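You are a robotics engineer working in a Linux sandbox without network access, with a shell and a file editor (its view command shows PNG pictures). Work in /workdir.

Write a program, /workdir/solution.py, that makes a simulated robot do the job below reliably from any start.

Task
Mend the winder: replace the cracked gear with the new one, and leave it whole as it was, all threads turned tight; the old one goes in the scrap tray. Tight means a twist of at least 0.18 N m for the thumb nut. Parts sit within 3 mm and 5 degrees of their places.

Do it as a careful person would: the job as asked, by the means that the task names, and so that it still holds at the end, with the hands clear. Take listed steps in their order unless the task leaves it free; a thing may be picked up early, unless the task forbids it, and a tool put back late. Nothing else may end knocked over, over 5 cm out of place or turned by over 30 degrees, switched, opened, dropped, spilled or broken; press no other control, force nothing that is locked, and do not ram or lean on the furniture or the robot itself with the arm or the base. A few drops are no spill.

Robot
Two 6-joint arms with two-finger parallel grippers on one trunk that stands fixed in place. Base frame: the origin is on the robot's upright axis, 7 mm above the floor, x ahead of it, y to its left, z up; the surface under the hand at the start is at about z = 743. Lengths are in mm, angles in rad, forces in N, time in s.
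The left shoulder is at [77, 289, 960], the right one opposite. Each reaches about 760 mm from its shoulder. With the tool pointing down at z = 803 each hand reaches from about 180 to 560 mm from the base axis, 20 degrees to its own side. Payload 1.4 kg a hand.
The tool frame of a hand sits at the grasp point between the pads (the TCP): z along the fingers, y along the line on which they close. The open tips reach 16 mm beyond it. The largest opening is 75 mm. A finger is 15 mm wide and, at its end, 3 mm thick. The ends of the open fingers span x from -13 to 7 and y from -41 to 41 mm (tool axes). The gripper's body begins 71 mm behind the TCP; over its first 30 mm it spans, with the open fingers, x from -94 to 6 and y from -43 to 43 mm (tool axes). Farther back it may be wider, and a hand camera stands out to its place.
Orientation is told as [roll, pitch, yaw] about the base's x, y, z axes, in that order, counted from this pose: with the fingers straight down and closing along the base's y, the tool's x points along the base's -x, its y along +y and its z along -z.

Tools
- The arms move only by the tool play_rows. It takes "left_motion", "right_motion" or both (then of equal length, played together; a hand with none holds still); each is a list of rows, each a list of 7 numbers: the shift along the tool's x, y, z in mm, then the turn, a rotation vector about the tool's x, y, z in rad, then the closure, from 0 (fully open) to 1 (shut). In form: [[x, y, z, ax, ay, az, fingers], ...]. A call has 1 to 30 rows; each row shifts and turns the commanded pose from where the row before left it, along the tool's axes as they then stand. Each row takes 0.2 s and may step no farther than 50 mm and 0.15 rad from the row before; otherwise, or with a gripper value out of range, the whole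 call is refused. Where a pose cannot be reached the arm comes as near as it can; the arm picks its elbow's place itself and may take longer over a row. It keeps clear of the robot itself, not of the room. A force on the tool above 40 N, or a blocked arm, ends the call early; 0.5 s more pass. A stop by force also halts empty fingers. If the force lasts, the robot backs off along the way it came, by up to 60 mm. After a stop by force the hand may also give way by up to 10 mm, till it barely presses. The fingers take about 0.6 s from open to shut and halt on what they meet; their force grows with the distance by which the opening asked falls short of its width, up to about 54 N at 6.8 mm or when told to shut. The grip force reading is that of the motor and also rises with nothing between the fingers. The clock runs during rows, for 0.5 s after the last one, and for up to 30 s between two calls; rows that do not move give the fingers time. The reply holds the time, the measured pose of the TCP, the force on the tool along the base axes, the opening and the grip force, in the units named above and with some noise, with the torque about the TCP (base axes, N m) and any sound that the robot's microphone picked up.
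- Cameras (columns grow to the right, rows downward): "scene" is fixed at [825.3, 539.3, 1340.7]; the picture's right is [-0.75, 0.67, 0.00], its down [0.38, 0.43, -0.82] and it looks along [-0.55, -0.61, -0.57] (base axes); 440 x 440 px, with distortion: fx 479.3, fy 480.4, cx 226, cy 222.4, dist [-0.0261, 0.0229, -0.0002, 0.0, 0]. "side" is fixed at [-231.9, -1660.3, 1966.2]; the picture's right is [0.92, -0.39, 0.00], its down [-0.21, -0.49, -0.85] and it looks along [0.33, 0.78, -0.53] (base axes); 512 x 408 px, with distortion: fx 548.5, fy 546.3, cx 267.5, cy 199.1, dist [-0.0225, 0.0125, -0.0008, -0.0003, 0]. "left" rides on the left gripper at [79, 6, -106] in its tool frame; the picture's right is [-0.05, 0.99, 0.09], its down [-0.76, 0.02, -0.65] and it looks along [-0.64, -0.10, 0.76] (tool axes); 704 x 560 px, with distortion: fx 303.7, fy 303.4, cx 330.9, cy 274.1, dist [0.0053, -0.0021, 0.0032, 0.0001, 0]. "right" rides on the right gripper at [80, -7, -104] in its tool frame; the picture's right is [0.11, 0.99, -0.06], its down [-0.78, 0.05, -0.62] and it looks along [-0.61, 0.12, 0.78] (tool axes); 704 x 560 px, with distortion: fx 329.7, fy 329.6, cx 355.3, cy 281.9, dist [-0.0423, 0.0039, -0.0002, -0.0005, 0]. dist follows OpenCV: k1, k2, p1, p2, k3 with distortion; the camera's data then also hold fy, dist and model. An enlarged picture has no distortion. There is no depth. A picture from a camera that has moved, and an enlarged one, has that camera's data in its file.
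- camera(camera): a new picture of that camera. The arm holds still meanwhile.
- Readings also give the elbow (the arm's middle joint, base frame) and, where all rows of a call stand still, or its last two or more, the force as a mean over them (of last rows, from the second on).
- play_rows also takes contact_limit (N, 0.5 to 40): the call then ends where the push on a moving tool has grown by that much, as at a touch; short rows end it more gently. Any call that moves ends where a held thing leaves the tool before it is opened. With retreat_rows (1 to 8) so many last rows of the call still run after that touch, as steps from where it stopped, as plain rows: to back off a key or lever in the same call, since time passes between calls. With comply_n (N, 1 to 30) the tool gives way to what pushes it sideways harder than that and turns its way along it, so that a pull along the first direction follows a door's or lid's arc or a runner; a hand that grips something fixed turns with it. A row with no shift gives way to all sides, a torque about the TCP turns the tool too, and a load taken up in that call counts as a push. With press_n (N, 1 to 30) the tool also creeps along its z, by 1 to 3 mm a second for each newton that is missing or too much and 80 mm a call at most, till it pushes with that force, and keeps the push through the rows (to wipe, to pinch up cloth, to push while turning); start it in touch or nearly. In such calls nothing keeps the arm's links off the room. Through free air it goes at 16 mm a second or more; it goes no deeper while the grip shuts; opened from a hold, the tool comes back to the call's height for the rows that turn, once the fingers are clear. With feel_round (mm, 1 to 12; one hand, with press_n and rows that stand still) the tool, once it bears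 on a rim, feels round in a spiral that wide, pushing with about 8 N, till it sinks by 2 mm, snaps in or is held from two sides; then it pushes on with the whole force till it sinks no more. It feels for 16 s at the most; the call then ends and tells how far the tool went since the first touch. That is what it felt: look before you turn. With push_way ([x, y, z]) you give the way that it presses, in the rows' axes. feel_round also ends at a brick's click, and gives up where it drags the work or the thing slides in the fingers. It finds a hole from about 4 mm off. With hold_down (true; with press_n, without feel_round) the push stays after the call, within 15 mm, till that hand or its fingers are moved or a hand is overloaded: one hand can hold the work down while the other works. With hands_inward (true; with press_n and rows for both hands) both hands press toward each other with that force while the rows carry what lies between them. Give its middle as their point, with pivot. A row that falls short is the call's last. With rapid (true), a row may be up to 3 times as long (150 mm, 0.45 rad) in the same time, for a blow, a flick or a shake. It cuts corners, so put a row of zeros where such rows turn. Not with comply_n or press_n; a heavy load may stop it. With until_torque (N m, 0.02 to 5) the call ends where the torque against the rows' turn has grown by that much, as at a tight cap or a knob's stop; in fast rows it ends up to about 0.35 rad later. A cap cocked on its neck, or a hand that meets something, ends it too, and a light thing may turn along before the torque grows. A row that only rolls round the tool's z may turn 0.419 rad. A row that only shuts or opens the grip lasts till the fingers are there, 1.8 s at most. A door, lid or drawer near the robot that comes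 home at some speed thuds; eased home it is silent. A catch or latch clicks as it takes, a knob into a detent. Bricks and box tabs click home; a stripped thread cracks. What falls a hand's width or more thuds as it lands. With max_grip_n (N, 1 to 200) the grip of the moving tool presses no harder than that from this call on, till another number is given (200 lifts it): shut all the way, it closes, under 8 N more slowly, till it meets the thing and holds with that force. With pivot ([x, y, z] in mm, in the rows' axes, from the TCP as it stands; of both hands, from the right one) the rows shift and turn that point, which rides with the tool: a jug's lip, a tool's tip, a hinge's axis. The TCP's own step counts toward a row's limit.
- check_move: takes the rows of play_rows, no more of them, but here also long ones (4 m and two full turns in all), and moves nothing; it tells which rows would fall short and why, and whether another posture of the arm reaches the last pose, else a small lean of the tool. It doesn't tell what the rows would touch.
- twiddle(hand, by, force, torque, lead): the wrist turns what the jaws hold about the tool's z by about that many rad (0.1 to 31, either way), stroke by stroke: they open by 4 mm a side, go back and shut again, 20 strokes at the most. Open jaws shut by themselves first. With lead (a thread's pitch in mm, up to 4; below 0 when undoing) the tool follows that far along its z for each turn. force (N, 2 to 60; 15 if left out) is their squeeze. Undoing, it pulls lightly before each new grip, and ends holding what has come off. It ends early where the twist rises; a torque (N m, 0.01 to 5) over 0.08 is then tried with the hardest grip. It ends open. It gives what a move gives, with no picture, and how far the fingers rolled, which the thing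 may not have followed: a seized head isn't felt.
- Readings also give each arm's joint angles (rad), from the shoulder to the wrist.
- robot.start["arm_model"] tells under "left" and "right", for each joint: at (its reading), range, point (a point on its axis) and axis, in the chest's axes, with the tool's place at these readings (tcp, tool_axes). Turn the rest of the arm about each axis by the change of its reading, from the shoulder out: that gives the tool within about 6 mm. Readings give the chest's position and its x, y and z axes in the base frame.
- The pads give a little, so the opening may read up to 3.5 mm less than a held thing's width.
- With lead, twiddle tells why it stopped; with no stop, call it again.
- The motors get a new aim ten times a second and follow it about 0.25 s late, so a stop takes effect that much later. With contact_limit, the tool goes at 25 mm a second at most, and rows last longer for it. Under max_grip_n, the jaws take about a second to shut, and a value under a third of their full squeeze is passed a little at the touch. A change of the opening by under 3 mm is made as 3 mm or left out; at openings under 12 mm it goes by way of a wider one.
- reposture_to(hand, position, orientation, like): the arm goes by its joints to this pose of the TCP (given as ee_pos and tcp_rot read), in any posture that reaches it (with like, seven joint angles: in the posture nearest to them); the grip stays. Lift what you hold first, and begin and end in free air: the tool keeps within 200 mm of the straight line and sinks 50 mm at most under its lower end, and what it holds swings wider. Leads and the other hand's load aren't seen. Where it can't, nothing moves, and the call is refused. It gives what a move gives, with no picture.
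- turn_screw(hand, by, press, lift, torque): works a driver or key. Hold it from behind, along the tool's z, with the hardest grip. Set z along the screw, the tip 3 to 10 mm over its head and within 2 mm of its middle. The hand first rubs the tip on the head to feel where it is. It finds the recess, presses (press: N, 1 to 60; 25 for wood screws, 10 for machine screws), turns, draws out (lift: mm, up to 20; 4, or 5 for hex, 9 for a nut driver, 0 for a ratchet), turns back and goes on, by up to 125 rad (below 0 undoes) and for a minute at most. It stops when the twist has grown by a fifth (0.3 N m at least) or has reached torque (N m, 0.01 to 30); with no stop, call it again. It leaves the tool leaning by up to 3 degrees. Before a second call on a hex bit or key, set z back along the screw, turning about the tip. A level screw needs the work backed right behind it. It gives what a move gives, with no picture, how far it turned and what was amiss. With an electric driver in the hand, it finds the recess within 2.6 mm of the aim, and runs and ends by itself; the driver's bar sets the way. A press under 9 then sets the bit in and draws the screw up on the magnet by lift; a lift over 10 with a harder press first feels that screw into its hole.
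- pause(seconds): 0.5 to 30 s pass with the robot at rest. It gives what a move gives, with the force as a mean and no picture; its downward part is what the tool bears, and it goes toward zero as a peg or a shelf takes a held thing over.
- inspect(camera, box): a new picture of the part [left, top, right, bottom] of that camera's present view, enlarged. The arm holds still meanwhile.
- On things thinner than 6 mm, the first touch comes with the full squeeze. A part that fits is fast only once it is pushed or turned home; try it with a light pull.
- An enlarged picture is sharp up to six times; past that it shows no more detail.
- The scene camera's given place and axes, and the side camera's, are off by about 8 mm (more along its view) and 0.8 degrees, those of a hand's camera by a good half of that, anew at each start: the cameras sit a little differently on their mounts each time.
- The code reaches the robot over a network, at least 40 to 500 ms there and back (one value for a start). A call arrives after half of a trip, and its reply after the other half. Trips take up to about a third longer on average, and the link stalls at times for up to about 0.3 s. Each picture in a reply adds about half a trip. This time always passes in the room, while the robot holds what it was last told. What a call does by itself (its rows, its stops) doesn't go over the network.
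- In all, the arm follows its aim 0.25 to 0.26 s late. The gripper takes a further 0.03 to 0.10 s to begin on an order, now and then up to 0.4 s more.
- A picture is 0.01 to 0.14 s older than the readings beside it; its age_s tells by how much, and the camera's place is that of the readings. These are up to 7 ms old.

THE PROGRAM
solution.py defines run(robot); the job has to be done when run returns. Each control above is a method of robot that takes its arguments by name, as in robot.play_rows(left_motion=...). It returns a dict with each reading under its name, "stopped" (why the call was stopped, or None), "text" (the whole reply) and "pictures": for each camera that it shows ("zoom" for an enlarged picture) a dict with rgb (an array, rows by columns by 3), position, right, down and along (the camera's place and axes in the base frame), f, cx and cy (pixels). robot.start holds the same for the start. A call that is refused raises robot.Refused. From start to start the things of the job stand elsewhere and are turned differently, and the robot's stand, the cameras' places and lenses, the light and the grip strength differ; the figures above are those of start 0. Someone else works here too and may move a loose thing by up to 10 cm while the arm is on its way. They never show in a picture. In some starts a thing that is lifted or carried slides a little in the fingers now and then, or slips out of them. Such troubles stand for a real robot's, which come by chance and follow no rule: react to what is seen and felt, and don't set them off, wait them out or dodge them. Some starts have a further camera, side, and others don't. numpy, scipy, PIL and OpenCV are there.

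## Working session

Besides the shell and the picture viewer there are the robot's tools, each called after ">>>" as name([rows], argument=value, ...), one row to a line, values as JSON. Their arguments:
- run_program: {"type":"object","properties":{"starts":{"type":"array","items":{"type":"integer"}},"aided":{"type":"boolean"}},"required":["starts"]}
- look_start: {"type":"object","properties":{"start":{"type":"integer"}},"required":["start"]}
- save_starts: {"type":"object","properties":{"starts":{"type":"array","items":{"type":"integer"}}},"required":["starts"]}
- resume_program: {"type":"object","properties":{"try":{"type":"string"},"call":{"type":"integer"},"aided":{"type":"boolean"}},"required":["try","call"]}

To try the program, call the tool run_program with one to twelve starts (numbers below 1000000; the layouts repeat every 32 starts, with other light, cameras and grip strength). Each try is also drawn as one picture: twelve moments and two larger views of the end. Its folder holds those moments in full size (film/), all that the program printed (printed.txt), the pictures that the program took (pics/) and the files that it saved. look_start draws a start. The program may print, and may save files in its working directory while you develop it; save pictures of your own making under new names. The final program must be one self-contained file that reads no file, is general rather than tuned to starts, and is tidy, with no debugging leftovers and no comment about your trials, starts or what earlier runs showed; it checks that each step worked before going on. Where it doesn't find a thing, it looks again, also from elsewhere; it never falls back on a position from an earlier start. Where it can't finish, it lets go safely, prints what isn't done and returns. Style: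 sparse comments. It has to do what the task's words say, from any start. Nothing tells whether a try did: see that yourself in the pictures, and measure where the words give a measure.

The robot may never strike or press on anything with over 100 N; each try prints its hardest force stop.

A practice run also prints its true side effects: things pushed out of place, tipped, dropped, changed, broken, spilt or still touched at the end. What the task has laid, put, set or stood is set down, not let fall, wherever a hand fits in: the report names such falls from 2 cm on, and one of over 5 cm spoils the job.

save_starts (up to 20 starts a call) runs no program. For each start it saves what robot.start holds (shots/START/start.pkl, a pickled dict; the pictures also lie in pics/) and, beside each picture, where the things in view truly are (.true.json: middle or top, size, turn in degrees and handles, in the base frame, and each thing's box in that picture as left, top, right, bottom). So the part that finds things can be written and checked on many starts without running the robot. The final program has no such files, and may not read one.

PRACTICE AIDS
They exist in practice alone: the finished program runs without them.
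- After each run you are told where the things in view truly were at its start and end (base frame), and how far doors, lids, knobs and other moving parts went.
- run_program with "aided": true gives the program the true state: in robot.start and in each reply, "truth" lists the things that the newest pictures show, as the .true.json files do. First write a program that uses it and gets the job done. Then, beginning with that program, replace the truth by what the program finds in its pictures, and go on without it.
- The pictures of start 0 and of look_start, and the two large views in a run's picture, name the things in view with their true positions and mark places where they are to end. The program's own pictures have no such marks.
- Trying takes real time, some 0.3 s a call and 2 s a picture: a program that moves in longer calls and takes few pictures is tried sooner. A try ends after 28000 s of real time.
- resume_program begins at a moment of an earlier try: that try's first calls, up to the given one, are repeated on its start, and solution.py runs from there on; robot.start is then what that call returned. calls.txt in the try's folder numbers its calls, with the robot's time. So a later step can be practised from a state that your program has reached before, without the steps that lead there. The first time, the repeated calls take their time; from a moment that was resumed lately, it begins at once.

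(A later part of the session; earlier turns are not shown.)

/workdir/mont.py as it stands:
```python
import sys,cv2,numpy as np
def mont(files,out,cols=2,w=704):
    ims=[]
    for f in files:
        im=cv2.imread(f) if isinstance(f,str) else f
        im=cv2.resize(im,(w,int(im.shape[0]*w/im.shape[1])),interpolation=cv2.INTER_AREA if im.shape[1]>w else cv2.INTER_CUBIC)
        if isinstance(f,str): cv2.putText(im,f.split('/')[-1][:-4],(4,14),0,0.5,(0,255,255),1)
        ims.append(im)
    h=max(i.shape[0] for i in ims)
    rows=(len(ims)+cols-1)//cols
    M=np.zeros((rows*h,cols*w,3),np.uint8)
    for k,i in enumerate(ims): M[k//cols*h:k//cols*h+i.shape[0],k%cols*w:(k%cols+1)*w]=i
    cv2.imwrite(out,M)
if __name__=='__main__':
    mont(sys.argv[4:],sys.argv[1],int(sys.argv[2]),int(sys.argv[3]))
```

View /tmp/m.png

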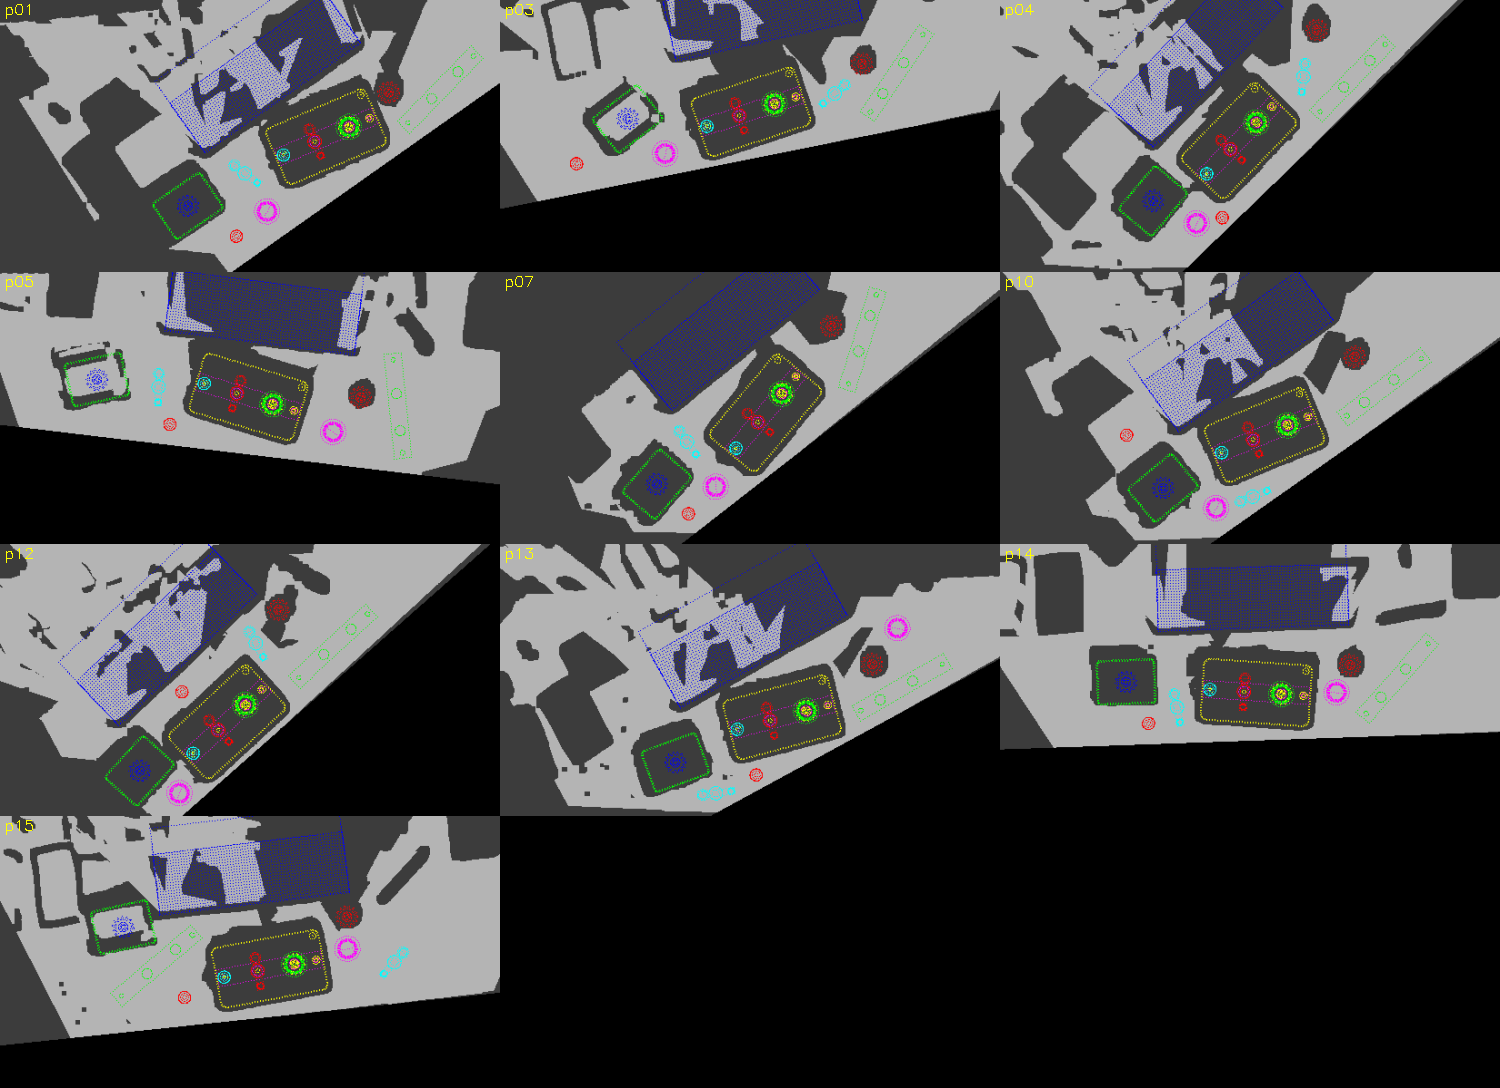

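>>> run_program(starts=[0,3,5,7,12,14], aided=true)

```text
start 0: the program ran to its end; ended at 977 s after 403 calls; force stops 0; side effects: none; picture: runs/017_start0/film.png
truly, at the start (base frame, mm): wool winder base middle [425.0, -14.0, 788.0], turned -75.0 degrees; large gear middle [418.0, 13.0, 779.0], turned -75.0 degrees; new gear middle [520.0, -218.0, 759.0], turned -104.0 degrees; gear bridge middle [425.0, -14.0, 780.0], turned -75.0 degrees; crank middle [418.0, 12.0, 805.0], turned -75.0 degrees; winding cone middle [439.0, -67.0, 829.0], turned -75.0 degrees; thumb nut middle [399.0, 85.0, 794.0], turned -75.0 degrees; cracked gear middle [442.0, -66.0, 779.0], turned -75.0 degrees; scrap tray top [442.0, 270.0, 747.0], turned -85.0 degrees; scrap tray middle [442.0, 270.0, 757.0], turned -85.0 degrees; leaflet middle [659.0, 37.0, 876.0], turned -79.0 degrees; pen cap middle [578.0, -317.0, 750.0], turned -46.0 degrees; felt pen middle [622.0, -275.0, 749.0], turned -46.0 degrees; thread take-up lever middle [749.0, 173.0, 1015.0], slid to 0.0 (shut 0.0, open 34.0)
truly, at the end (base frame, mm): wool winder base middle [425.0, -13.0, 788.0], turned -76.0 degrees; large gear middle [418.0, 14.0, 779.0], turned -75.0 degrees; new gear middle [438.0, -66.0, 779.0], turned -75.0 degrees; gear bridge middle [425.0, -12.0, 780.0], turned -75.0 degrees; crank middle [418.0, 14.0, 805.0], turned -75.0 degrees; winding cone middle [439.0, -66.0, 829.0], turned -75.0 degrees; thumb nut middle [399.0, 86.0, 795.0], turned -86.0 degrees; cracked gear middle [447.0, 273.0, 763.0], turned -40.0 degrees; scrap tray top [442.0, 270.0, 747.0], turned -85.0 degrees; leaflet middle [659.0, 37.0, 876.0], turned -79.0 degrees; scrap tray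 middle [442.0, 270.0, 757.0], turned -85.0 degrees; felt pen middle [622.0, -275.0, 749.0], turned -46.0 degrees; pen cap middle [578.0, -317.0, 750.0], turned -46.0 degrees; stitch selector dial middle [792.0, -96.0, 897.0], turned to 60.0 degrees (shut 0.0, open 180.0); stitch length dial middle [786.0, -66.0, 977.0], turned to 100.0 degrees (shut 0.0, open 200.0); fabric swatch middle [576.0, 452.0, 743.0], its own corners [[486.0, 479.0, 743.0], [509.0, 393.0, 743.0], [664.0, 428.0, 743.0], [641.0, 513.0, 743.0]], 100% lying open
truly, parts that move: thread take-up lever slides from 0 (shut) to 34 (open) mm: 0 at the start, 0 to 0 on the way, 0 at the end; stitch selector dial turns from 0 (shut) to 180 (open) degrees: 60 at the start, 60 to 60 on the way, 60 at the end; stitch length dial turns from 0 (shut) to 200 (open) degrees: 100 at the start, 100 to 100 on the way, 100 at the end; bobbin cover slides from 0 (shut) to 32 (open) mm: 0 at the start, 0 to 0 on the way, 0 at the end; sewing pedal turns from 0 (shut) to 12 (open) degrees: -0 at the start, -0 to -0 on the way, -0 at the end

start 3: the program ran to its end; ended at 578 s after 249 calls; force stops 0; side effects: none; picture: runs/017_start3/film.png
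truly, at the start (base frame, mm): wool winder base middle [509.0, -54.0, 804.0], turned -72.0 degrees; large gear middle [501.0, -28.0, 795.0], turned -72.0 degrees; new gear middle [613.0, -299.0, 775.0], turned -94.0 degrees; gear bridge middle [509.0, -54.0, 796.0], turned -72.0 degrees; crank middle [501.0, -28.0, 821.0], turned -72.0 degrees; winding cone middle [526.0, -106.0, 845.0], turned -72.0 degrees; thumb nut middle [478.0, 43.0, 810.0], turned -72.0 degrees; cracked gear middle [529.0, -105.0, 795.0], turned -72.0 degrees; scrap tray top [495.0, 217.0, 763.0], turned -53.0 degrees; scrap tray middle [495.0, 217.0, 773.0], turned -53.0 degrees
truly, at the end (base frame, mm): wool winder base middle [509.0, -54.0, 804.0], turned -72.0 degrees; large gear middle [501.0, -28.0, 795.0], turned -72.0 degrees; new gear middle [526.0, -106.0, 795.0], turned -72.0 degrees; gear bridge middle [562.0, -291.0, 763.0], turned 158.0 degrees; crank middle [427.0, 111.0, 779.0], turned -34.0 degrees; winding cone middle [578.0, -227.0, 803.0], turned -87.0 degrees; thumb nut middle [401.0, 180.0, 769.0], turned -105.0 degrees; cracked gear middle [499.0, 219.0, 779.0], turned -53.0 degrees; scrap tray top [495.0, 217.0, 763.0], turned -53.0 degrees; leaflet middle [758.0, -76.0, 891.0], turned -78.0 degrees; pen cap middle [767.0, -438.0, 766.0], turned -30.0 degrees; felt pen middle [797.0, -385.0, 765.0], turned -30.0 degrees; scrap tray middle [495.0, 217.0, 773.0], turned -53.0 degrees; stitch length dial middle [885.0, -178.0, 993.0], turned to 100.0 degrees (shut 0.0, open 200.0); stitch width dial middle [913.0, -175.0, 1028.0], turned to 0.0 degrees (shut 0.0, open 88.0); lint brush middle [895.0, -389.0, 763.0], turned 22.0 degrees
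truly, parts that move: stitch length dial turns from 0 (shut) to 200 (open) degrees: 100 at the start, 100 to 100 on the way, 100 at the end; stitch width dial turns from 0 (shut) to 88 (open) degrees: 0 at the start, 0 to 0 on the way, 0 at the end; needle position dial turns from 0 (shut) to 48 (open) degrees: 24 at the start, 24 to 24 on the way, 24 at the end; thread take-up lever slides from 0 (shut) to 34 (open) mm: 0 at the start, 0 to 0 on the way, 0 at the end; thread tension dial turns from 0 (shut) to 110 (open) degrees: 41.1 at the start, 41.1 to 41.1 on the way, 41.1 at the end; power switch slides from 0 (shut) to 9 (open) mm: -0 at the start, -0 to -0 on the way, -0 at the end; sewing pedal turns from 0 (shut) to 12 (open) degrees: -0 at the start, -0 to -0 on the way, -0 at the end

start 5: the program ran to its end; ended at 504 s after 230 calls; force stops 0; side effects: none; picture: runs/017_start5/film.png
truly, at the start (base frame, mm): wool winder base middle [505.0, -28.0, 794.0], turned -104.0 degrees; large gear middle [511.0, -2.0, 785.0], turned -104.0 degrees; new gear middle [516.0, -274.0, 765.0], turned -73.0 degrees; gear bridge middle [505.0, -28.0, 786.0], turned -104.0 degrees; crank middle [511.0, -2.0, 811.0], turned -104.0 degrees; winding cone middle [491.0, -81.0, 835.0], turned -104.0 degrees; thumb nut middle [530.0, 71.0, 800.0], turned -104.0 degrees; cracked gear middle [494.0, -82.0, 785.0], turned -104.0 degrees; scrap tray top [527.0, 307.0, 753.0], turned -75.0 degrees; scrap tray middle [527.0, 307.0, 763.0], turned -75.0 degrees; leaflet middle [718.0, -55.0, 882.0], turned -94.0 degrees
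truly, at the end (base frame, mm): wool winder base middle [506.0, -28.0, 794.0], turned -105.0 degrees; large gear middle [513.0, -1.0, 785.0], turned -105.0 degrees; new gear middle [516.0, -274.0, 765.0], turned -73.0 degrees; gear bridge middle [499.0, -356.0, 753.0], turned -172.0 degrees; crank middle [519.0, 170.0, 769.0], turned -90.0 degrees; winding cone middle [424.0, -215.0, 793.0], turned -121.0 degrees; thumb nut middle [440.0, 147.0, 759.0], turned 54.0 degrees; scrap tray top [527.0, 307.0, 753.0], turned -75.0 degrees; pen cap middle [630.0, -406.0, 756.0], turned -51.0 degrees; felt pen middle [678.0, -368.0, 755.0], turned -51.0 degrees; lint brush middle [764.0, -394.0, 753.0], turned 6.0 degrees; sewing pedal middle [699.0, -550.0, 786.0], turned to -0.0 degrees (shut 0.0, open 12.0); foot control middle [700.0, -550.0, 762.0], turned -94.0 degrees; scrap tray middle [527.0, 307.0, 763.0], turned -75.0 degrees; stitch selector dial middle [809.0, -219.0, 903.0], turned to 60.0 degrees (shut 0.0, open 180.0); leaflet middle [718.0, -55.0, 882.0], turned -94.0 degrees
truly, parts that move: bobbin cover slides from 0 (shut) to 32 (open) mm: 0 at the start, 0 to 0 on the way, 0 at the end; thread tension dial turns from 0 (shut) to 110 (open) degrees: 41.1 at the start, 41.1 to 41.1 on the way, 41.1 at the end; stitch selector dial turns from 0 (shut) to 180 (open) degrees: 60 at the start, 60 to 60 on the way, 60 at the end; stitch length dial turns from 0 (shut) to 200 (open) degrees: 100 at the start, 100 to 100 on the way, 100 at the end; reverse lever slides from 0 (shut) to 20 (open) mm: -0 at the start, -0 to -0 on the way, -0 at the end; needle position dial turns from 0 (shut) to 48 (open) degrees: 24 at the start, 24 to 24 on the way, 24 at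 the end; sewing pedal turns from 0 (shut) to 12 (open) degrees: -0 at the start, -0 to -0 on the way, -0 at the end

start 7: the program ran to its end; ended at 1048 s after 393 calls; force stops 0; side effects: none; picture: runs/017_start7/film.png
truly, at the start (base frame, mm): wool winder base middle [440.0, -82.0, 793.0], turned -39.0 degrees; large gear middle [419.0, -66.0, 784.0], turned -39.0 degrees; new gear middle [633.0, -223.0, 764.0], turned -94.0 degrees; gear bridge middle [440.0, -82.0, 784.0], turned -39.0 degrees; crank middle [419.0, -66.0, 809.0], turned -39.0 degrees; winding cone middle [483.0, -117.0, 833.0], turned -39.0 degrees; thumb nut middle [361.0, -19.0, 798.0], turned -39.0 degrees; cracked gear middle [485.0, -114.0, 784.0], turned -39.0 degrees; scrap tray top [279.0, 155.0, 751.0], turned -40.0 degrees; scrap tray middle [279.0, 155.0, 761.0], turned -40.0 degrees; fabric swatch middle [375.0, 345.0, 748.0], its own corners [[283.0, 325.0, 748.0], [345.0, 261.0, 748.0], [464.0, 367.0, 748.0], [403.0, 430.0, 748.0]], 100% lying open; leaflet middle [648.0, 23.0, 880.0], turned -50.0 degrees; bobbin middle [541.0, 257.0, 757.0], turned -50.0 degrees; empty bobbin middle [511.0, 293.0, 757.0], turned -50.0 degrees; empty bobbin middle [480.0, 330.0, 757.0], turned -50.0 degrees; bobbin tray middle [527.0, 306.0, 753.0], turned -50.0 degrees
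truly, at the end (base frame, mm): wool winder base middle [440.0, -82.0, 793.0], turned -39.0 degrees; large gear middle [419.0, -65.0, 784.0], turned -39.0 degrees; new gear middle [483.0, -116.0, 784.0], turned -38.0 degrees; gear bridge middle [440.0, -81.0, 784.0], turned -39.0 degrees; crank middle [419.0, -65.0, 809.0], turned -39.0 degrees; winding cone middle [483.0, -116.0, 833.0], turned -38.0 degrees; thumb nut middle [361.0, -18.0, 799.0], turned -76.0 degrees; cracked gear middle [281.0, 156.0, 768.0], turned 5.0 degrees; scrap tray top [279.0, 155.0, 751.0], turned -40.0 degrees; fabric swatch middle [291.0, 444.0, 749.0], its own corners [[198.0, 438.0, 748.0], [248.0, 366.0, 749.0], [382.0, 452.0, 748.0], [332.0, 523.0, 748.0]], 100% lying open; leaflet middle [648.0, 23.0, 880.0], turned -50.0 degrees; fabric swatch middle [375.0, 345.0, 748.0], its own corners [[283.0, 325.0, 748.0], [345.0, 261.0, 748.0], [464.0, 367.0, 748.0], [403.0, 430.0, 748.0]], 100% lying open; scrap tray middle [279.0, 155.0, 761.0], turned -40.0 degrees; ruler middle [229.0, 615.0, 749.0], turned 34.0 degrees; empty bobbin middle [480.0, 330.0, 757.0], turned -50.0 degrees; bobbin middle [511.0, 357.0, 757.0], turned -50.0 degrees
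truly, parts that move: bobbin cover slides from 0 (shut) to 32 (open) mm: 0 at the start, 0 to 0 on the way, 0 at the end; accessory drawer slides from 0 (shut) to 95 (open) mm: 0 at the start, 0 to 0 on the way, 0 at the end; stitch selector dial turns from 0 (shut) to 180 (open) degrees: 60 at the start, 60 to 60 on the way, 60 at the end

start 12: the program ran to its end; ended at 176 s after 112 calls; force stops 0; side effects: winder crank is still touched; picture: runs/017_start12/film.png
truly, at the start (base frame, mm): wool winder base middle [366.0, 5.0, 787.0], turned -46.0 degrees; large gear middle [347.0, 25.0, 778.0], turned -46.0 degrees; new gear middle [615.0, -103.0, 758.0], turned -36.0 degrees; gear bridge middle [366.0, 5.0, 779.0], turned -46.0 degrees; crank middle [347.0, 24.0, 804.0], turned -46.0 degrees; winding cone middle [404.0, -34.0, 828.0], turned -46.0 degrees; thumb nut middle [295.0, 78.0, 793.0], turned -46.0 degrees; cracked gear middle [406.0, -32.0, 778.0], turned -46.0 degrees; scrap tray top [254.0, 195.0, 746.0], turned -41.0 degrees; scrap tray middle [254.0, 195.0, 756.0], turned -41.0 degrees; leaflet middle [566.0, 157.0, 874.0], turned -46.0 degrees; thread take-up lever middle [568.0, 320.0, 1014.0], slid to 0.0 (shut 0.0, open 34.0); thread tension dial middle [612.0, 298.0, 1012.0], turned to 41.1 degrees (shut 0.0, open 110.0); bobbin middle [443.0, 383.0, 752.0], turned -46.0 degrees; needle position dial middle [673.0, 236.0, 1012.0], turned to 24.0 degrees (shut 0.0, open 48.0); empty bobbin middle [410.0, 418.0, 752.0], turned -46.0 degrees
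truly, at the end (base frame, mm): wool winder base middle [366.0, 5.0, 787.0], turned -46.0 degrees; large gear middle [348.0, 25.0, 778.0], turned -46.0 degrees; new gear middle [615.0, -103.0, 758.0], turned -36.0 degrees; gear bridge middle [366.0, 5.0, 779.0], turned -46.0 degrees; crank middle [207.0, 100.0, 798.0], turned 12.0 degrees; winding cone middle [517.0, -94.0, 786.0], turned -69.0 degrees; thumb nut middle [295.0, 78.0, 793.0], turned -46.0 degrees; cracked gear middle [406.0, -32.0, 778.0], turned -46.0 degrees; scrap tray top [254.0, 195.0, 746.0], turned -41.0 degrees; scrap tray middle [254.0, 195.0, 756.0], turned -41.0 degrees; fabric swatch middle [271.0, 460.0, 742.0], its own corners [[181.0, 434.0, 742.0], [247.0, 375.0, 742.0], [358.0, 488.0, 742.0], [293.0, 547.0, 742.0]], 100% lying open; empty bobbin middle [377.0, 452.0, 752.0], turned -46.0 degrees; empty bobbin middle [410.0, 418.0, 752.0], turned -46.0 degrees; bobbin middle [406.0, 482.0, 752.0], turned -46.0 degrees; fabric swatch middle [181.0, 553.0, 743.0], its own corners [[88.0, 541.0, 743.0], [143.0, 472.0, 744.0], [271.0, 567.0, 743.0], [216.0, 635.0, 742.0]], 100% lying open; bobbin tray middle [425.0, 432.0, 748.0], turned -46.0 degrees
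truly, parts that move: thread take-up lever slides from 0 (shut) to 34 (open) mm: 0 at the start, 0 to 0 on the way, 0 at the end; thread tension dial turns from 0 (shut) to 110 (open) degrees: 41.1 at the start, 41.1 to 41.1 on the way, 41.1 at the end; needle position dial turns from 0 (shut) to 48 (open) degrees: 24 at the start, 24 to 24 on the way, 24 at the end

start 14: the program ran to its end; ended at 1109 s after 439 calls; force stops 0; side effects: none; picture: runs/017_start14/film.png
truly, at the start (base frame, mm): wool winder base middle [427.0, -61.0, 795.0], turned -92.0 degrees; large gear middle [428.0, -34.0, 786.0], turned -92.0 degrees; new gear middle [494.0, -265.0, 766.0], turned -59.0 degrees; gear bridge middle [427.0, -61.0, 786.0], turned -92.0 degrees; crank middle [428.0, -34.0, 811.0], turned -92.0 degrees; winding cone middle [426.0, -116.0, 835.0], turned -92.0 degrees; thumb nut middle [430.0, 41.0, 800.0], turned -92.0 degrees; cracked gear middle [429.0, -116.0, 786.0], turned -92.0 degrees; scrap tray top [441.0, 226.0, 753.0], turned -86.0 degrees; scrap tray middle [441.0, 226.0, 763.0], turned -86.0 degrees; leaflet middle [662.0, -41.0, 882.0], turned -85.0 degrees
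truly, at the end (base frame, mm): wool winder base middle [427.0, -60.0, 795.0], turned -92.0 degrees; large gear middle [428.0, -33.0, 786.0], turned -91.0 degrees; new gear middle [426.0, -115.0, 786.0], turned -94.0 degrees; gear bridge middle [428.0, -60.0, 786.0], turned -92.0 degrees; crank middle [429.0, -33.0, 811.0], turned -91.0 degrees; winding cone middle [426.0, -115.0, 835.0], turned -94.0 degrees; thumb nut middle [430.0, 42.0, 801.0], turned -102.0 degrees; cracked gear middle [439.0, 229.0, 770.0], turned -42.0 degrees; scrap tray top [441.0, 226.0, 753.0], turned -86.0 degrees; leaflet middle [662.0, -41.0, 882.0], turned -85.0 degrees; scrap tray middle [441.0, 226.0, 763.0], turned -86.0 degrees; reverse lever middle [775.0, -141.0, 909.0], slid to -0.0 (shut 0.0, open 20.0); felt pen middle [606.0, -382.0, 755.0], turned 13.0 degrees; stitch selector dial middle [778.0, -189.0, 903.0], turned to 60.0 degrees (shut 0.0, open 180.0); stitch length dial middle [775.0, -158.0, 983.0], turned to 100.0 degrees (shut 0.0, open 200.0); needle position dial middle [794.0, -48.0, 1019.0], turned to 24.0 degrees (shut 0.0, open 48.0)
truly, parts that move: bobbin cover slides from 0 (shut) to 32 (open) mm: 0 at the start, 0 to 0 on the way, 0 at the end; thread tension dial turns from 0 (shut) to 110 (open) degrees: 41.1 at the start, 41.1 to 41.1 on the way, 41.1 at the end; stitch selector dial turns from 0 (shut) to 180 (open) degrees: 60 at the start, 60 to 60 on the way, 60 at the end; stitch length dial turns from 0 (shut) to 200 (open) degrees: 100 at the start, 100 to 100 on the way, 100 at the end; reverse lever slides from 0 (shut) to 20 (open) mm: -0 at the start, -0 to -0 on the way, -0 at the end; needle position dial turns from 0 (shut) to 48 (open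) degrees: 24 at the start, 24 to 24 on the way, 24 at the end; accessory drawer slides from 0 (shut) to 95 (open) mm: 0 at the start, 0 to 0 on the way, 0 at the end; sewing pedal turns from 0 (shut) to 12 (open) degrees: -0 at the start, -0 to -0 on the way, -0 at the end
```

```bash
cd /workdir; for s in 3 5 12; do echo == $s; grep -B3 -m2 MISHAP runs/017_start$s/log.txt | cut -c1-200; tail -1 runs/017_start$s/log.txt | tail -c 200; done; for s in 0 3 7 14; do echo == $s; grep -E "START ON|push home|FITTED|MISHAP|TEXT|CHECKP" runs/017_start$s/log.txt | cut -c1-130; done
```

```text
== 3
[239] lift 0 [1.4 -0.32 1.81 0.04 -0.17 -0.07]
[240] LOOK right bridge True M 0.75 [-1.2 -0.8 -0.3 0.2 -0.2 0. ] [307.3 -44.4 15.7] y-164.8 t0.4 TRUE [305 -45 15] y-165 t0
[241] TEXT play_rows ['stopped in row 12 (right hand): the held thing left the tool; the commanded pose is now the measured one']
[241] MISHAP the bridge slipped from the fingers
^^^^^^^^^^^^^^^^^^^^^^^^^^^^^^^ File "solution.py", line 1418, in bring raise Trouble(f"no hand can bring the {thing.name} to its place") <run_path>.Trouble: no hand can bring the bridge to its place
== 5
^^^^^^^^^^^^^^^^^^^^^^^^^ File "solution.py", line 1418, in bring raise Trouble(f"no hand can bring the {thing.name} to its place") <run_path>.Trouble: no hand can bring the cracked gear to its place
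== 12
[101] lift 0 [-1.43 -2.05 -2.22 -0.19 0.08 -0.04]
[102] LOOK right crank True W 0.72 [-0.1 -0.1 -0.3 -0.1 -0.1 -0. ] M 0.58 [0.4 -0.9 0.7 0.4 0.5 -0.2] [-26.8 2.1 73.4] y0.1 t0.7 TRUE [-27 2 73] y0 t0
[103] TEXT play_rows ["right hand out of reach, approached as far as the arm can: row 10 (row 10: the arm would meet the robot's body; short by 11.0 mm and 0.035 rad)"]
[103] MISHAP the right arm was stopped on its way
[106] TEXT play_rows ["right hand out of reach, approached as far as the arm can: row 1 (row 1: the arm would meet the robot's body; short by 6.0 mm and 0.017 rad)"]
[106] MISHAP the right arm was stopped on its way
) ~~~~~~~~~~~^^^^^^^^^^^^^^^^^^^^^^^^^^^^^ File "solution.py", line 1056, in travel raise Mishap(f"the {hand.side} arm was stopped on its way") <run_path>.Mishap: the right arm was stopped on its way
== 0
[42] CHECKPOINT survey 64 61.7
[77] CHECKPOINT crank off 141 145.0
[165] CHECKPOINT nut off 441 398.6
[173] CHECKPOINT nut parked 458 415.9
[205] CHECKPOINT scrapped 528 486.2
[209] MISHAP the new gear isn't seen
[233] START ON new gear (0, 0) [-0.47 0.41 19.37 -0.22 -0.23 0.49] [-0.7 -0.2 -0.3]
[237] push home 0 0 [-0.27 0.27 0.1 -0.08 -0.23 0.17] [-3.1 -1.2 2. ]
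[241] FITTED new gear [-0.45 0.18 0.41 0.03 -0.04 0.41]
[241] CHECKPOINT gear in 591 549.4
[263] START ON bridge (0, 0) [0.2 0.39 9.87 -0.03 -0.07 0.13] [2.1 -1.8 -1.6]
[265] push home 0 0.0 [0.14 0.69 -0.09 0.09 -0.21 0.14] [2.8 -2.4 -1.2]
[269] FITTED bridge [0.15 0.42 -0.67 0.03 -0.11 0.12]
[269] CHECKPOINT bridge in 645 606.5
[290] START ON thumb nut (0, 0) [-0.42 -1.04 7.75 -0.76 0.04 -0.29] [1.4 -1.6 4.8]
[294] CHECKPOINT nut started 706 663.2
[353] CHECKPOINT nut down 906 874.8
[371] START ON crank (0, 0) [0.69 0.51 0.05 -0.04 0.1 -0. ] [1.4 -1.6 0.6]
[373] push home 0 0 [0.77 0.44 -0.04 -0.1 0.03 0.11] [1.1 -2. 2.7]
[377] FITTED crank [0.75 0.53 -0.01 0.1 0.03 0.01]
[377] CHECKPOINT crank in 947 922.0
[397] START ON cone (0, 0) [0.09 -0.16 0.77 0.06 -0.15 0.07] [-2.6 -3. -1.3]
[399] push home 0 0 [0.53 0.17 -0.54 0.03 -0.17 -0.12] [-0.3 -1.1 -0.6]
[403] FITTED cone [0.35 0.02 -0.49 0.03 0.08 0.14]
[403] CHECKPOINT cone in 992 976.5
== 3
[36] CHECKPOINT survey 64 61.3
[70] CHECKPOINT crank off 133 133.5
[166] CHECKPOINT nut off 455 402.0
[174] CHECKPOINT nut parked 474 418.5
[209] CHECKPOINT scrapped 551 501.2
[225] START ON new gear (0, 0) [-0.45 0.06 19.85 -0.18 0.06 -0.04] [4.6 1.2 -0.5]
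[229] push home 0 0 [0.06 -0.08 0.1 0.18 -0.03 0.06] [0.1 -0.9 2.4]
[233] FITTED new gear [-0.02 -0.32 0.51 0.12 -0.08 -0.34]
[233] CHECKPOINT gear in 599 551.2
[241] TEXT play_rows ['stopped in row 12 (right hand): the held thing left the tool; the commanded pose is now the measured one']
[241] MISHAP the bridge slipped from the fingers
== 7
[41] CHECKPOINT survey 76 71.0
[75] CHECKPOINT crank off 154 153.8
[171] CHECKPOINT nut off 498 444.9
[180] CHECKPOINT nut parked 522 465.9
[214] CHECKPOINT scrapped 597 547.7
[227] START ON new gear (0, 0) [-0.6 0.02 19.66 -0.03 0.2 -0.25] [1.6 0.4 -1.8]
[231] push home 0 0 [-0.16 0.29 0.02 -0.08 0.1 0.16] [0.9 -1.1 3.7]
[235] FITTED new gear [-0.24 0.14 0.3 0.04 -0.04 0.27]
[235] CHECKPOINT gear in 642 592.4
[250] START ON bridge (0, 0) [0.08 0.52 9.63 -0.04 0.03 -0.09] [2.2 -0.1 -2.2]
[252] push home 0 0.0 [0.42 0.58 -0.5 -0.14 -0.05 -0.11] [2.6 1.2 1.2]
[256] FITTED bridge [0.18 0.6 -0.82 0.02 -0.12 -0.08]
[256] CHECKPOINT bridge in 684 635.1
[271] START ON thumb nut (0, 0) [0.47 -0.73 7.52 -0.4 -0.56 -0.48] [1.1 0.1 4.6]
[275] CHECKPOINT nut started 741 681.3
[346] CHECKPOINT nut down 977 944.8
[364] START ON crank (0, 0) [0.05 0.38 0.71 -0.07 0.01 0.15] [0. 0.4 -1.1]
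[366] push home 0 0 [0.22 0.55 -0.35 -0.02 -0.09 0.18] [-0.4 -0.7 3.2]
[370] FITTED crank [-0.12 0.3 0.13 0.01 -0.04 0.3 ]
[370] CHECKPOINT crank in 1019 999.0
[387] START ON cone (0, 0) [-0.07 -0.08 -0.44 0.01 0.08 0.27] [1.4 0.1 -0.4]
[389] push home 0 0 [0.08 0.04 -0.61 0.03 0.09 0.09] [1.9 0.9 4. ]
[393] FITTED cone [0.07 -0.12 -0.59 0.13 0.18 0.32]
[393] CHECKPOINT cone in 1067 1047.8
== 14
[42] CHECKPOINT survey 70 65.2
[77] CHECKPOINT crank off 152 153.1
[175] CHECKPOINT nut off 474 434.6
[183] CHECKPOINT nut parked 495 452.4
[221] CHECKPOINT scrapped 579 546.7
[240] START ON new gear (0, 0) [-0.78 0.43 20.37 -0.12 0.01 0.24] [1. 0.9 -1. ]
[244] push home 0 0 [-0.22 0.27 0.52 -0.08 -0.01 -0.06] [0.1 -0.7 3.3]
[248] FITTED new gear [-0.23 0.33 0.8 -0.03 -0.12 0.05]
[248] CHECKPOINT gear in 637 605.2
[251] MISHAP the bridge isn't seen
[276] START ON bridge (0, 0) [0.62 -0.28 10.47 0.06 -0.15 0.13] [1.7 0.9 -1.6]
[278] push home 0 0.0 [0.48 -0.72 0.38 0.12 -0.54 -0.08] [-1.3 -1.5 0.3]
[282] FITTED bridge [0.45 -0.61 0.07 0.1 -0.17 -0.07]
[282] CHECKPOINT bridge in 700 668.4
[304] START ON thumb nut (0, 0) [-0.41 -0.88 7.48 -0.72 0.21 0.06] [-3.6 2.1 4.3]
[308] CHECKPOINT nut started 764 730.2
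[381] CHECKPOINT nut down 996 987.0
[407] START ON crank (0, 0) [0.62 -0.16 0.1 0.19 0.16 0.04] [1.4 -0.8 0.8]
[409] push home 0 0 [0.65 -0.17 0.07 0.15 0.06 0.06] [4.8 -4.9 1.7]
[413] FITTED crank [0.52 -0.21 0.18 0.15 -0.02 -0.14]
[413] CHECKPOINT crank in 1060 1052.1
[433] START ON cone (0, 0) [0.1 0.38 0.37 -0.06 -0.27 0.24] [-1.7 -1. -2. ]
[435] push home 0 0 [0.06 0.49 -0.21 -0.09 -0.28 0.5 ] [0.1 0.2 1.5]
[439] FITTED cone [-0.13 0.32 0.18 -0.01 0.22 -0.13]
[439] CHECKPOINT cone in 1111 1108.7
```

```bash
cd /workdir && sed -n '/\[241\]/p;/\[24[2-9]\]/p' runs/017_start3/log.txt | cut -c1-200 | head -20; tail -4 runs/017_start5/log.txt | cut -c1-200; grep -n -A12 "MISHAP" runs/017_start0/log.txt | cut -c1-170;  grep -n -A12 "MISHAP" runs/017_start14/log.txt | cut -c1-170; ./py mont.py /tmp/m.png 2 800 runs/017_start3/film/11* runs/017_start5/film/11* runs/017_start12/film/11* runs/017_start0/film/11*
```

```text
[241] TEXT play_rows ['stopped in row 12 (right hand): the held thing left the tool; the commanded pose is now the measured one']
[241] MISHAP the bridge slipped from the fingers
[245] LOOK right winder True W 0.65 [-1.4 1.1 1. 0.2 -0. -0.1] [0. 0. 0.] y0.0 t0.0 TRUE [509 -54 759] y-72 t0
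[246] LOOK right bridge False M 0.08 [0.7 5.2 -0. -0. -0. -0. ] [217.6 -27.1 119.9] y-117.0 t6.7 TRUE [242 -23 0] y-130 t0
[249] recognise bridge 0.78 114.37829 [568.47 -288.09 753.69]
[249] FAILED Traceback (most recent call last): File "solution.py", line 1600, in run P(job.refit, job.bridge); checkpoint(job, 'bridge in') ~^^^^^^^^^^^^^^^^^^^^^^^ File "solution.py", line 1506, in 
[225] set down [-1.7 0.22 -0.58 -0.21 0.02 0.28]
[226] LOOK right bridge True M 0.76 [0.1 -0. -0.1 0.1 -0.8 -0.1] [320.2 82. -0.9] y-67.4 t0.7 TRUE [319 78 0] y-67 t0
[230] LOOK right bridge True M 0.81 [-0.9 -0.2 0.2 0.1 -0.5 0.1] [320.7 81.3 -0.7] y-67.3 t0.5 TRUE [319 78 0] y-67 t0
[230] FAILED ap_old); checkpoint(job, 'scrapped') ~^^^^^^^^^^^^^^^ File "solution.py", line 1506, in persist return step(*things) File "solution.py", line 1430, in scrap_old self.bring(self.old, [self
141:[209] MISHAP the new gear isn't seen
142-[211] LOOK right winder True W 0.70 [0.6 -0.2 0.1 0.2 0. -0.1] [0. 0. 0.] y0.0 t0.0 TRUE [425 -13 743] y-75 t0
143-[212] LOOK right new gear False M 0.00 [-0.4 -0.2 -0.1 -0. -0. 1.9] [222. 40.7 0.8] y152.0 t0.2 TRUE [288 33 0] y-28 t0
144-[215] recognise new gear 0.61 129.38742 [528.64 -278.37 743.11]
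145-[216] square [0.25 0.23 0.32 0.32 0.21 0.23 0.77]
146-[218] LOOK right new gear True M 0.73 [1. -0.2 0.7 -0.1 -0.1 -0.1] [288.2 36.5 1.1] y152.1 t0.2 TRUE [288 33 0] y-28 t0
147-[218] reach miss [-3.75 1.98 25.42 0.27 0.9 0.32]
148-[220] LOOK right new gear True M 0.74 [-0.1 2.1 -0.5 0.1 0.1 0.3] [286.1 36.9 0.6] y152.4 t0.1 TRUE [288 33 0] y-28 t0
149-[220] reach miss [0.62 -2.06 1.59 -0.03 -0.1 -0.41]
150-[222] LOOK right new gear True M 0.72 [-0.1 0.1 -0. -0. 0. -0. ] [286. 36.9 0.6] y152.4 t0.1 TRUE [288 33 0] y-28 t0
151-[222] reach miss [-0.71 -0.64 -0.25 -0.11 -0.15 0.1 ]
152-[224] lift 0 [0.89 0.68 4.93 0. -0.4 0.11]
153-[225] LOOK right new gear True M 0.70 [0.3 -0.7 0. 0. 0.1 0.2] [287.2 35.5 13.4] y152.5 t0.4 TRUE [289 31 12] y-28 t0
175:[251] MISHAP the bridge isn't seen
176-[253] LOOK right winder True W 0.54 [2.3 1. 2.1 0.8 -0. -0.8] [0. 0. 0.] y0.0 t0.0 TRUE [427 -60 749] y-92 t0
177-[254] LOOK right bridge False M 0.04 [7.9 6.8 0.4 -0.1 -0.1 1.1] [333.7 60.2 -0.3] y-135.2 t0.5 TRUE [410 16 0] y-133 t0
178-[257] recognise bridge 0.77 82.14195 [419.41 -472.45 744.91]
179-[259] LOOK right bridge True M 0.74 [0. -0.5 2. 0.2 0.3 -0.1] [410.3 13.8 0.6] y-133.8 t0.8 TRUE [410 16 0] y-133 t0
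180-[259] reach miss [-0.9 2.74 21.15 -0.3 -0.34 0.34]
181-[261] LOOK right bridge True M 0.72 [-0.1 0.1 0.4 -0. 0.1 -0. ] [410.2 13.7 1. ] y-133.8 t0.7 TRUE [410 16 0] y-133 t0
182-[261] reach miss [-3.09 0.74 0.03 0.11 0.47 0.15]
183-[263] LOOK right bridge True M 0.72 [-0.1 0. -0.1 -0. 0.1 0. ] [410.2 13.6 0.9] y-133.8 t0.6 TRUE [410 16 0] y-133 t0
184-[263] reach miss [0.59 -0.66 0.28 0.23 0.01 -0.17]
185-[265] lift 0 [-0.5 0.14 1.38 -0.01 -0.09 -0.1 ]
186-[266] LOOK right bridge True M 0.77 [0.2 -0.6 -0.1 -0.3 0.3 -0. ] [410.5 14.4 17.2] y-133.8 t0.5 TRUE [410 16 16] y-133 t0
187-[268] LOOK right bridge True W 0.62 [-0.9 -0.1 -0.7 0.2 -0.1 -0. ] M 0.69 [0.1 -1. 0.8 -0.1 -0.2 0.2] [-2.2 -0.7 65.7] y0.2 t0.8 TRUE [-2 0 66] y1 t1
```

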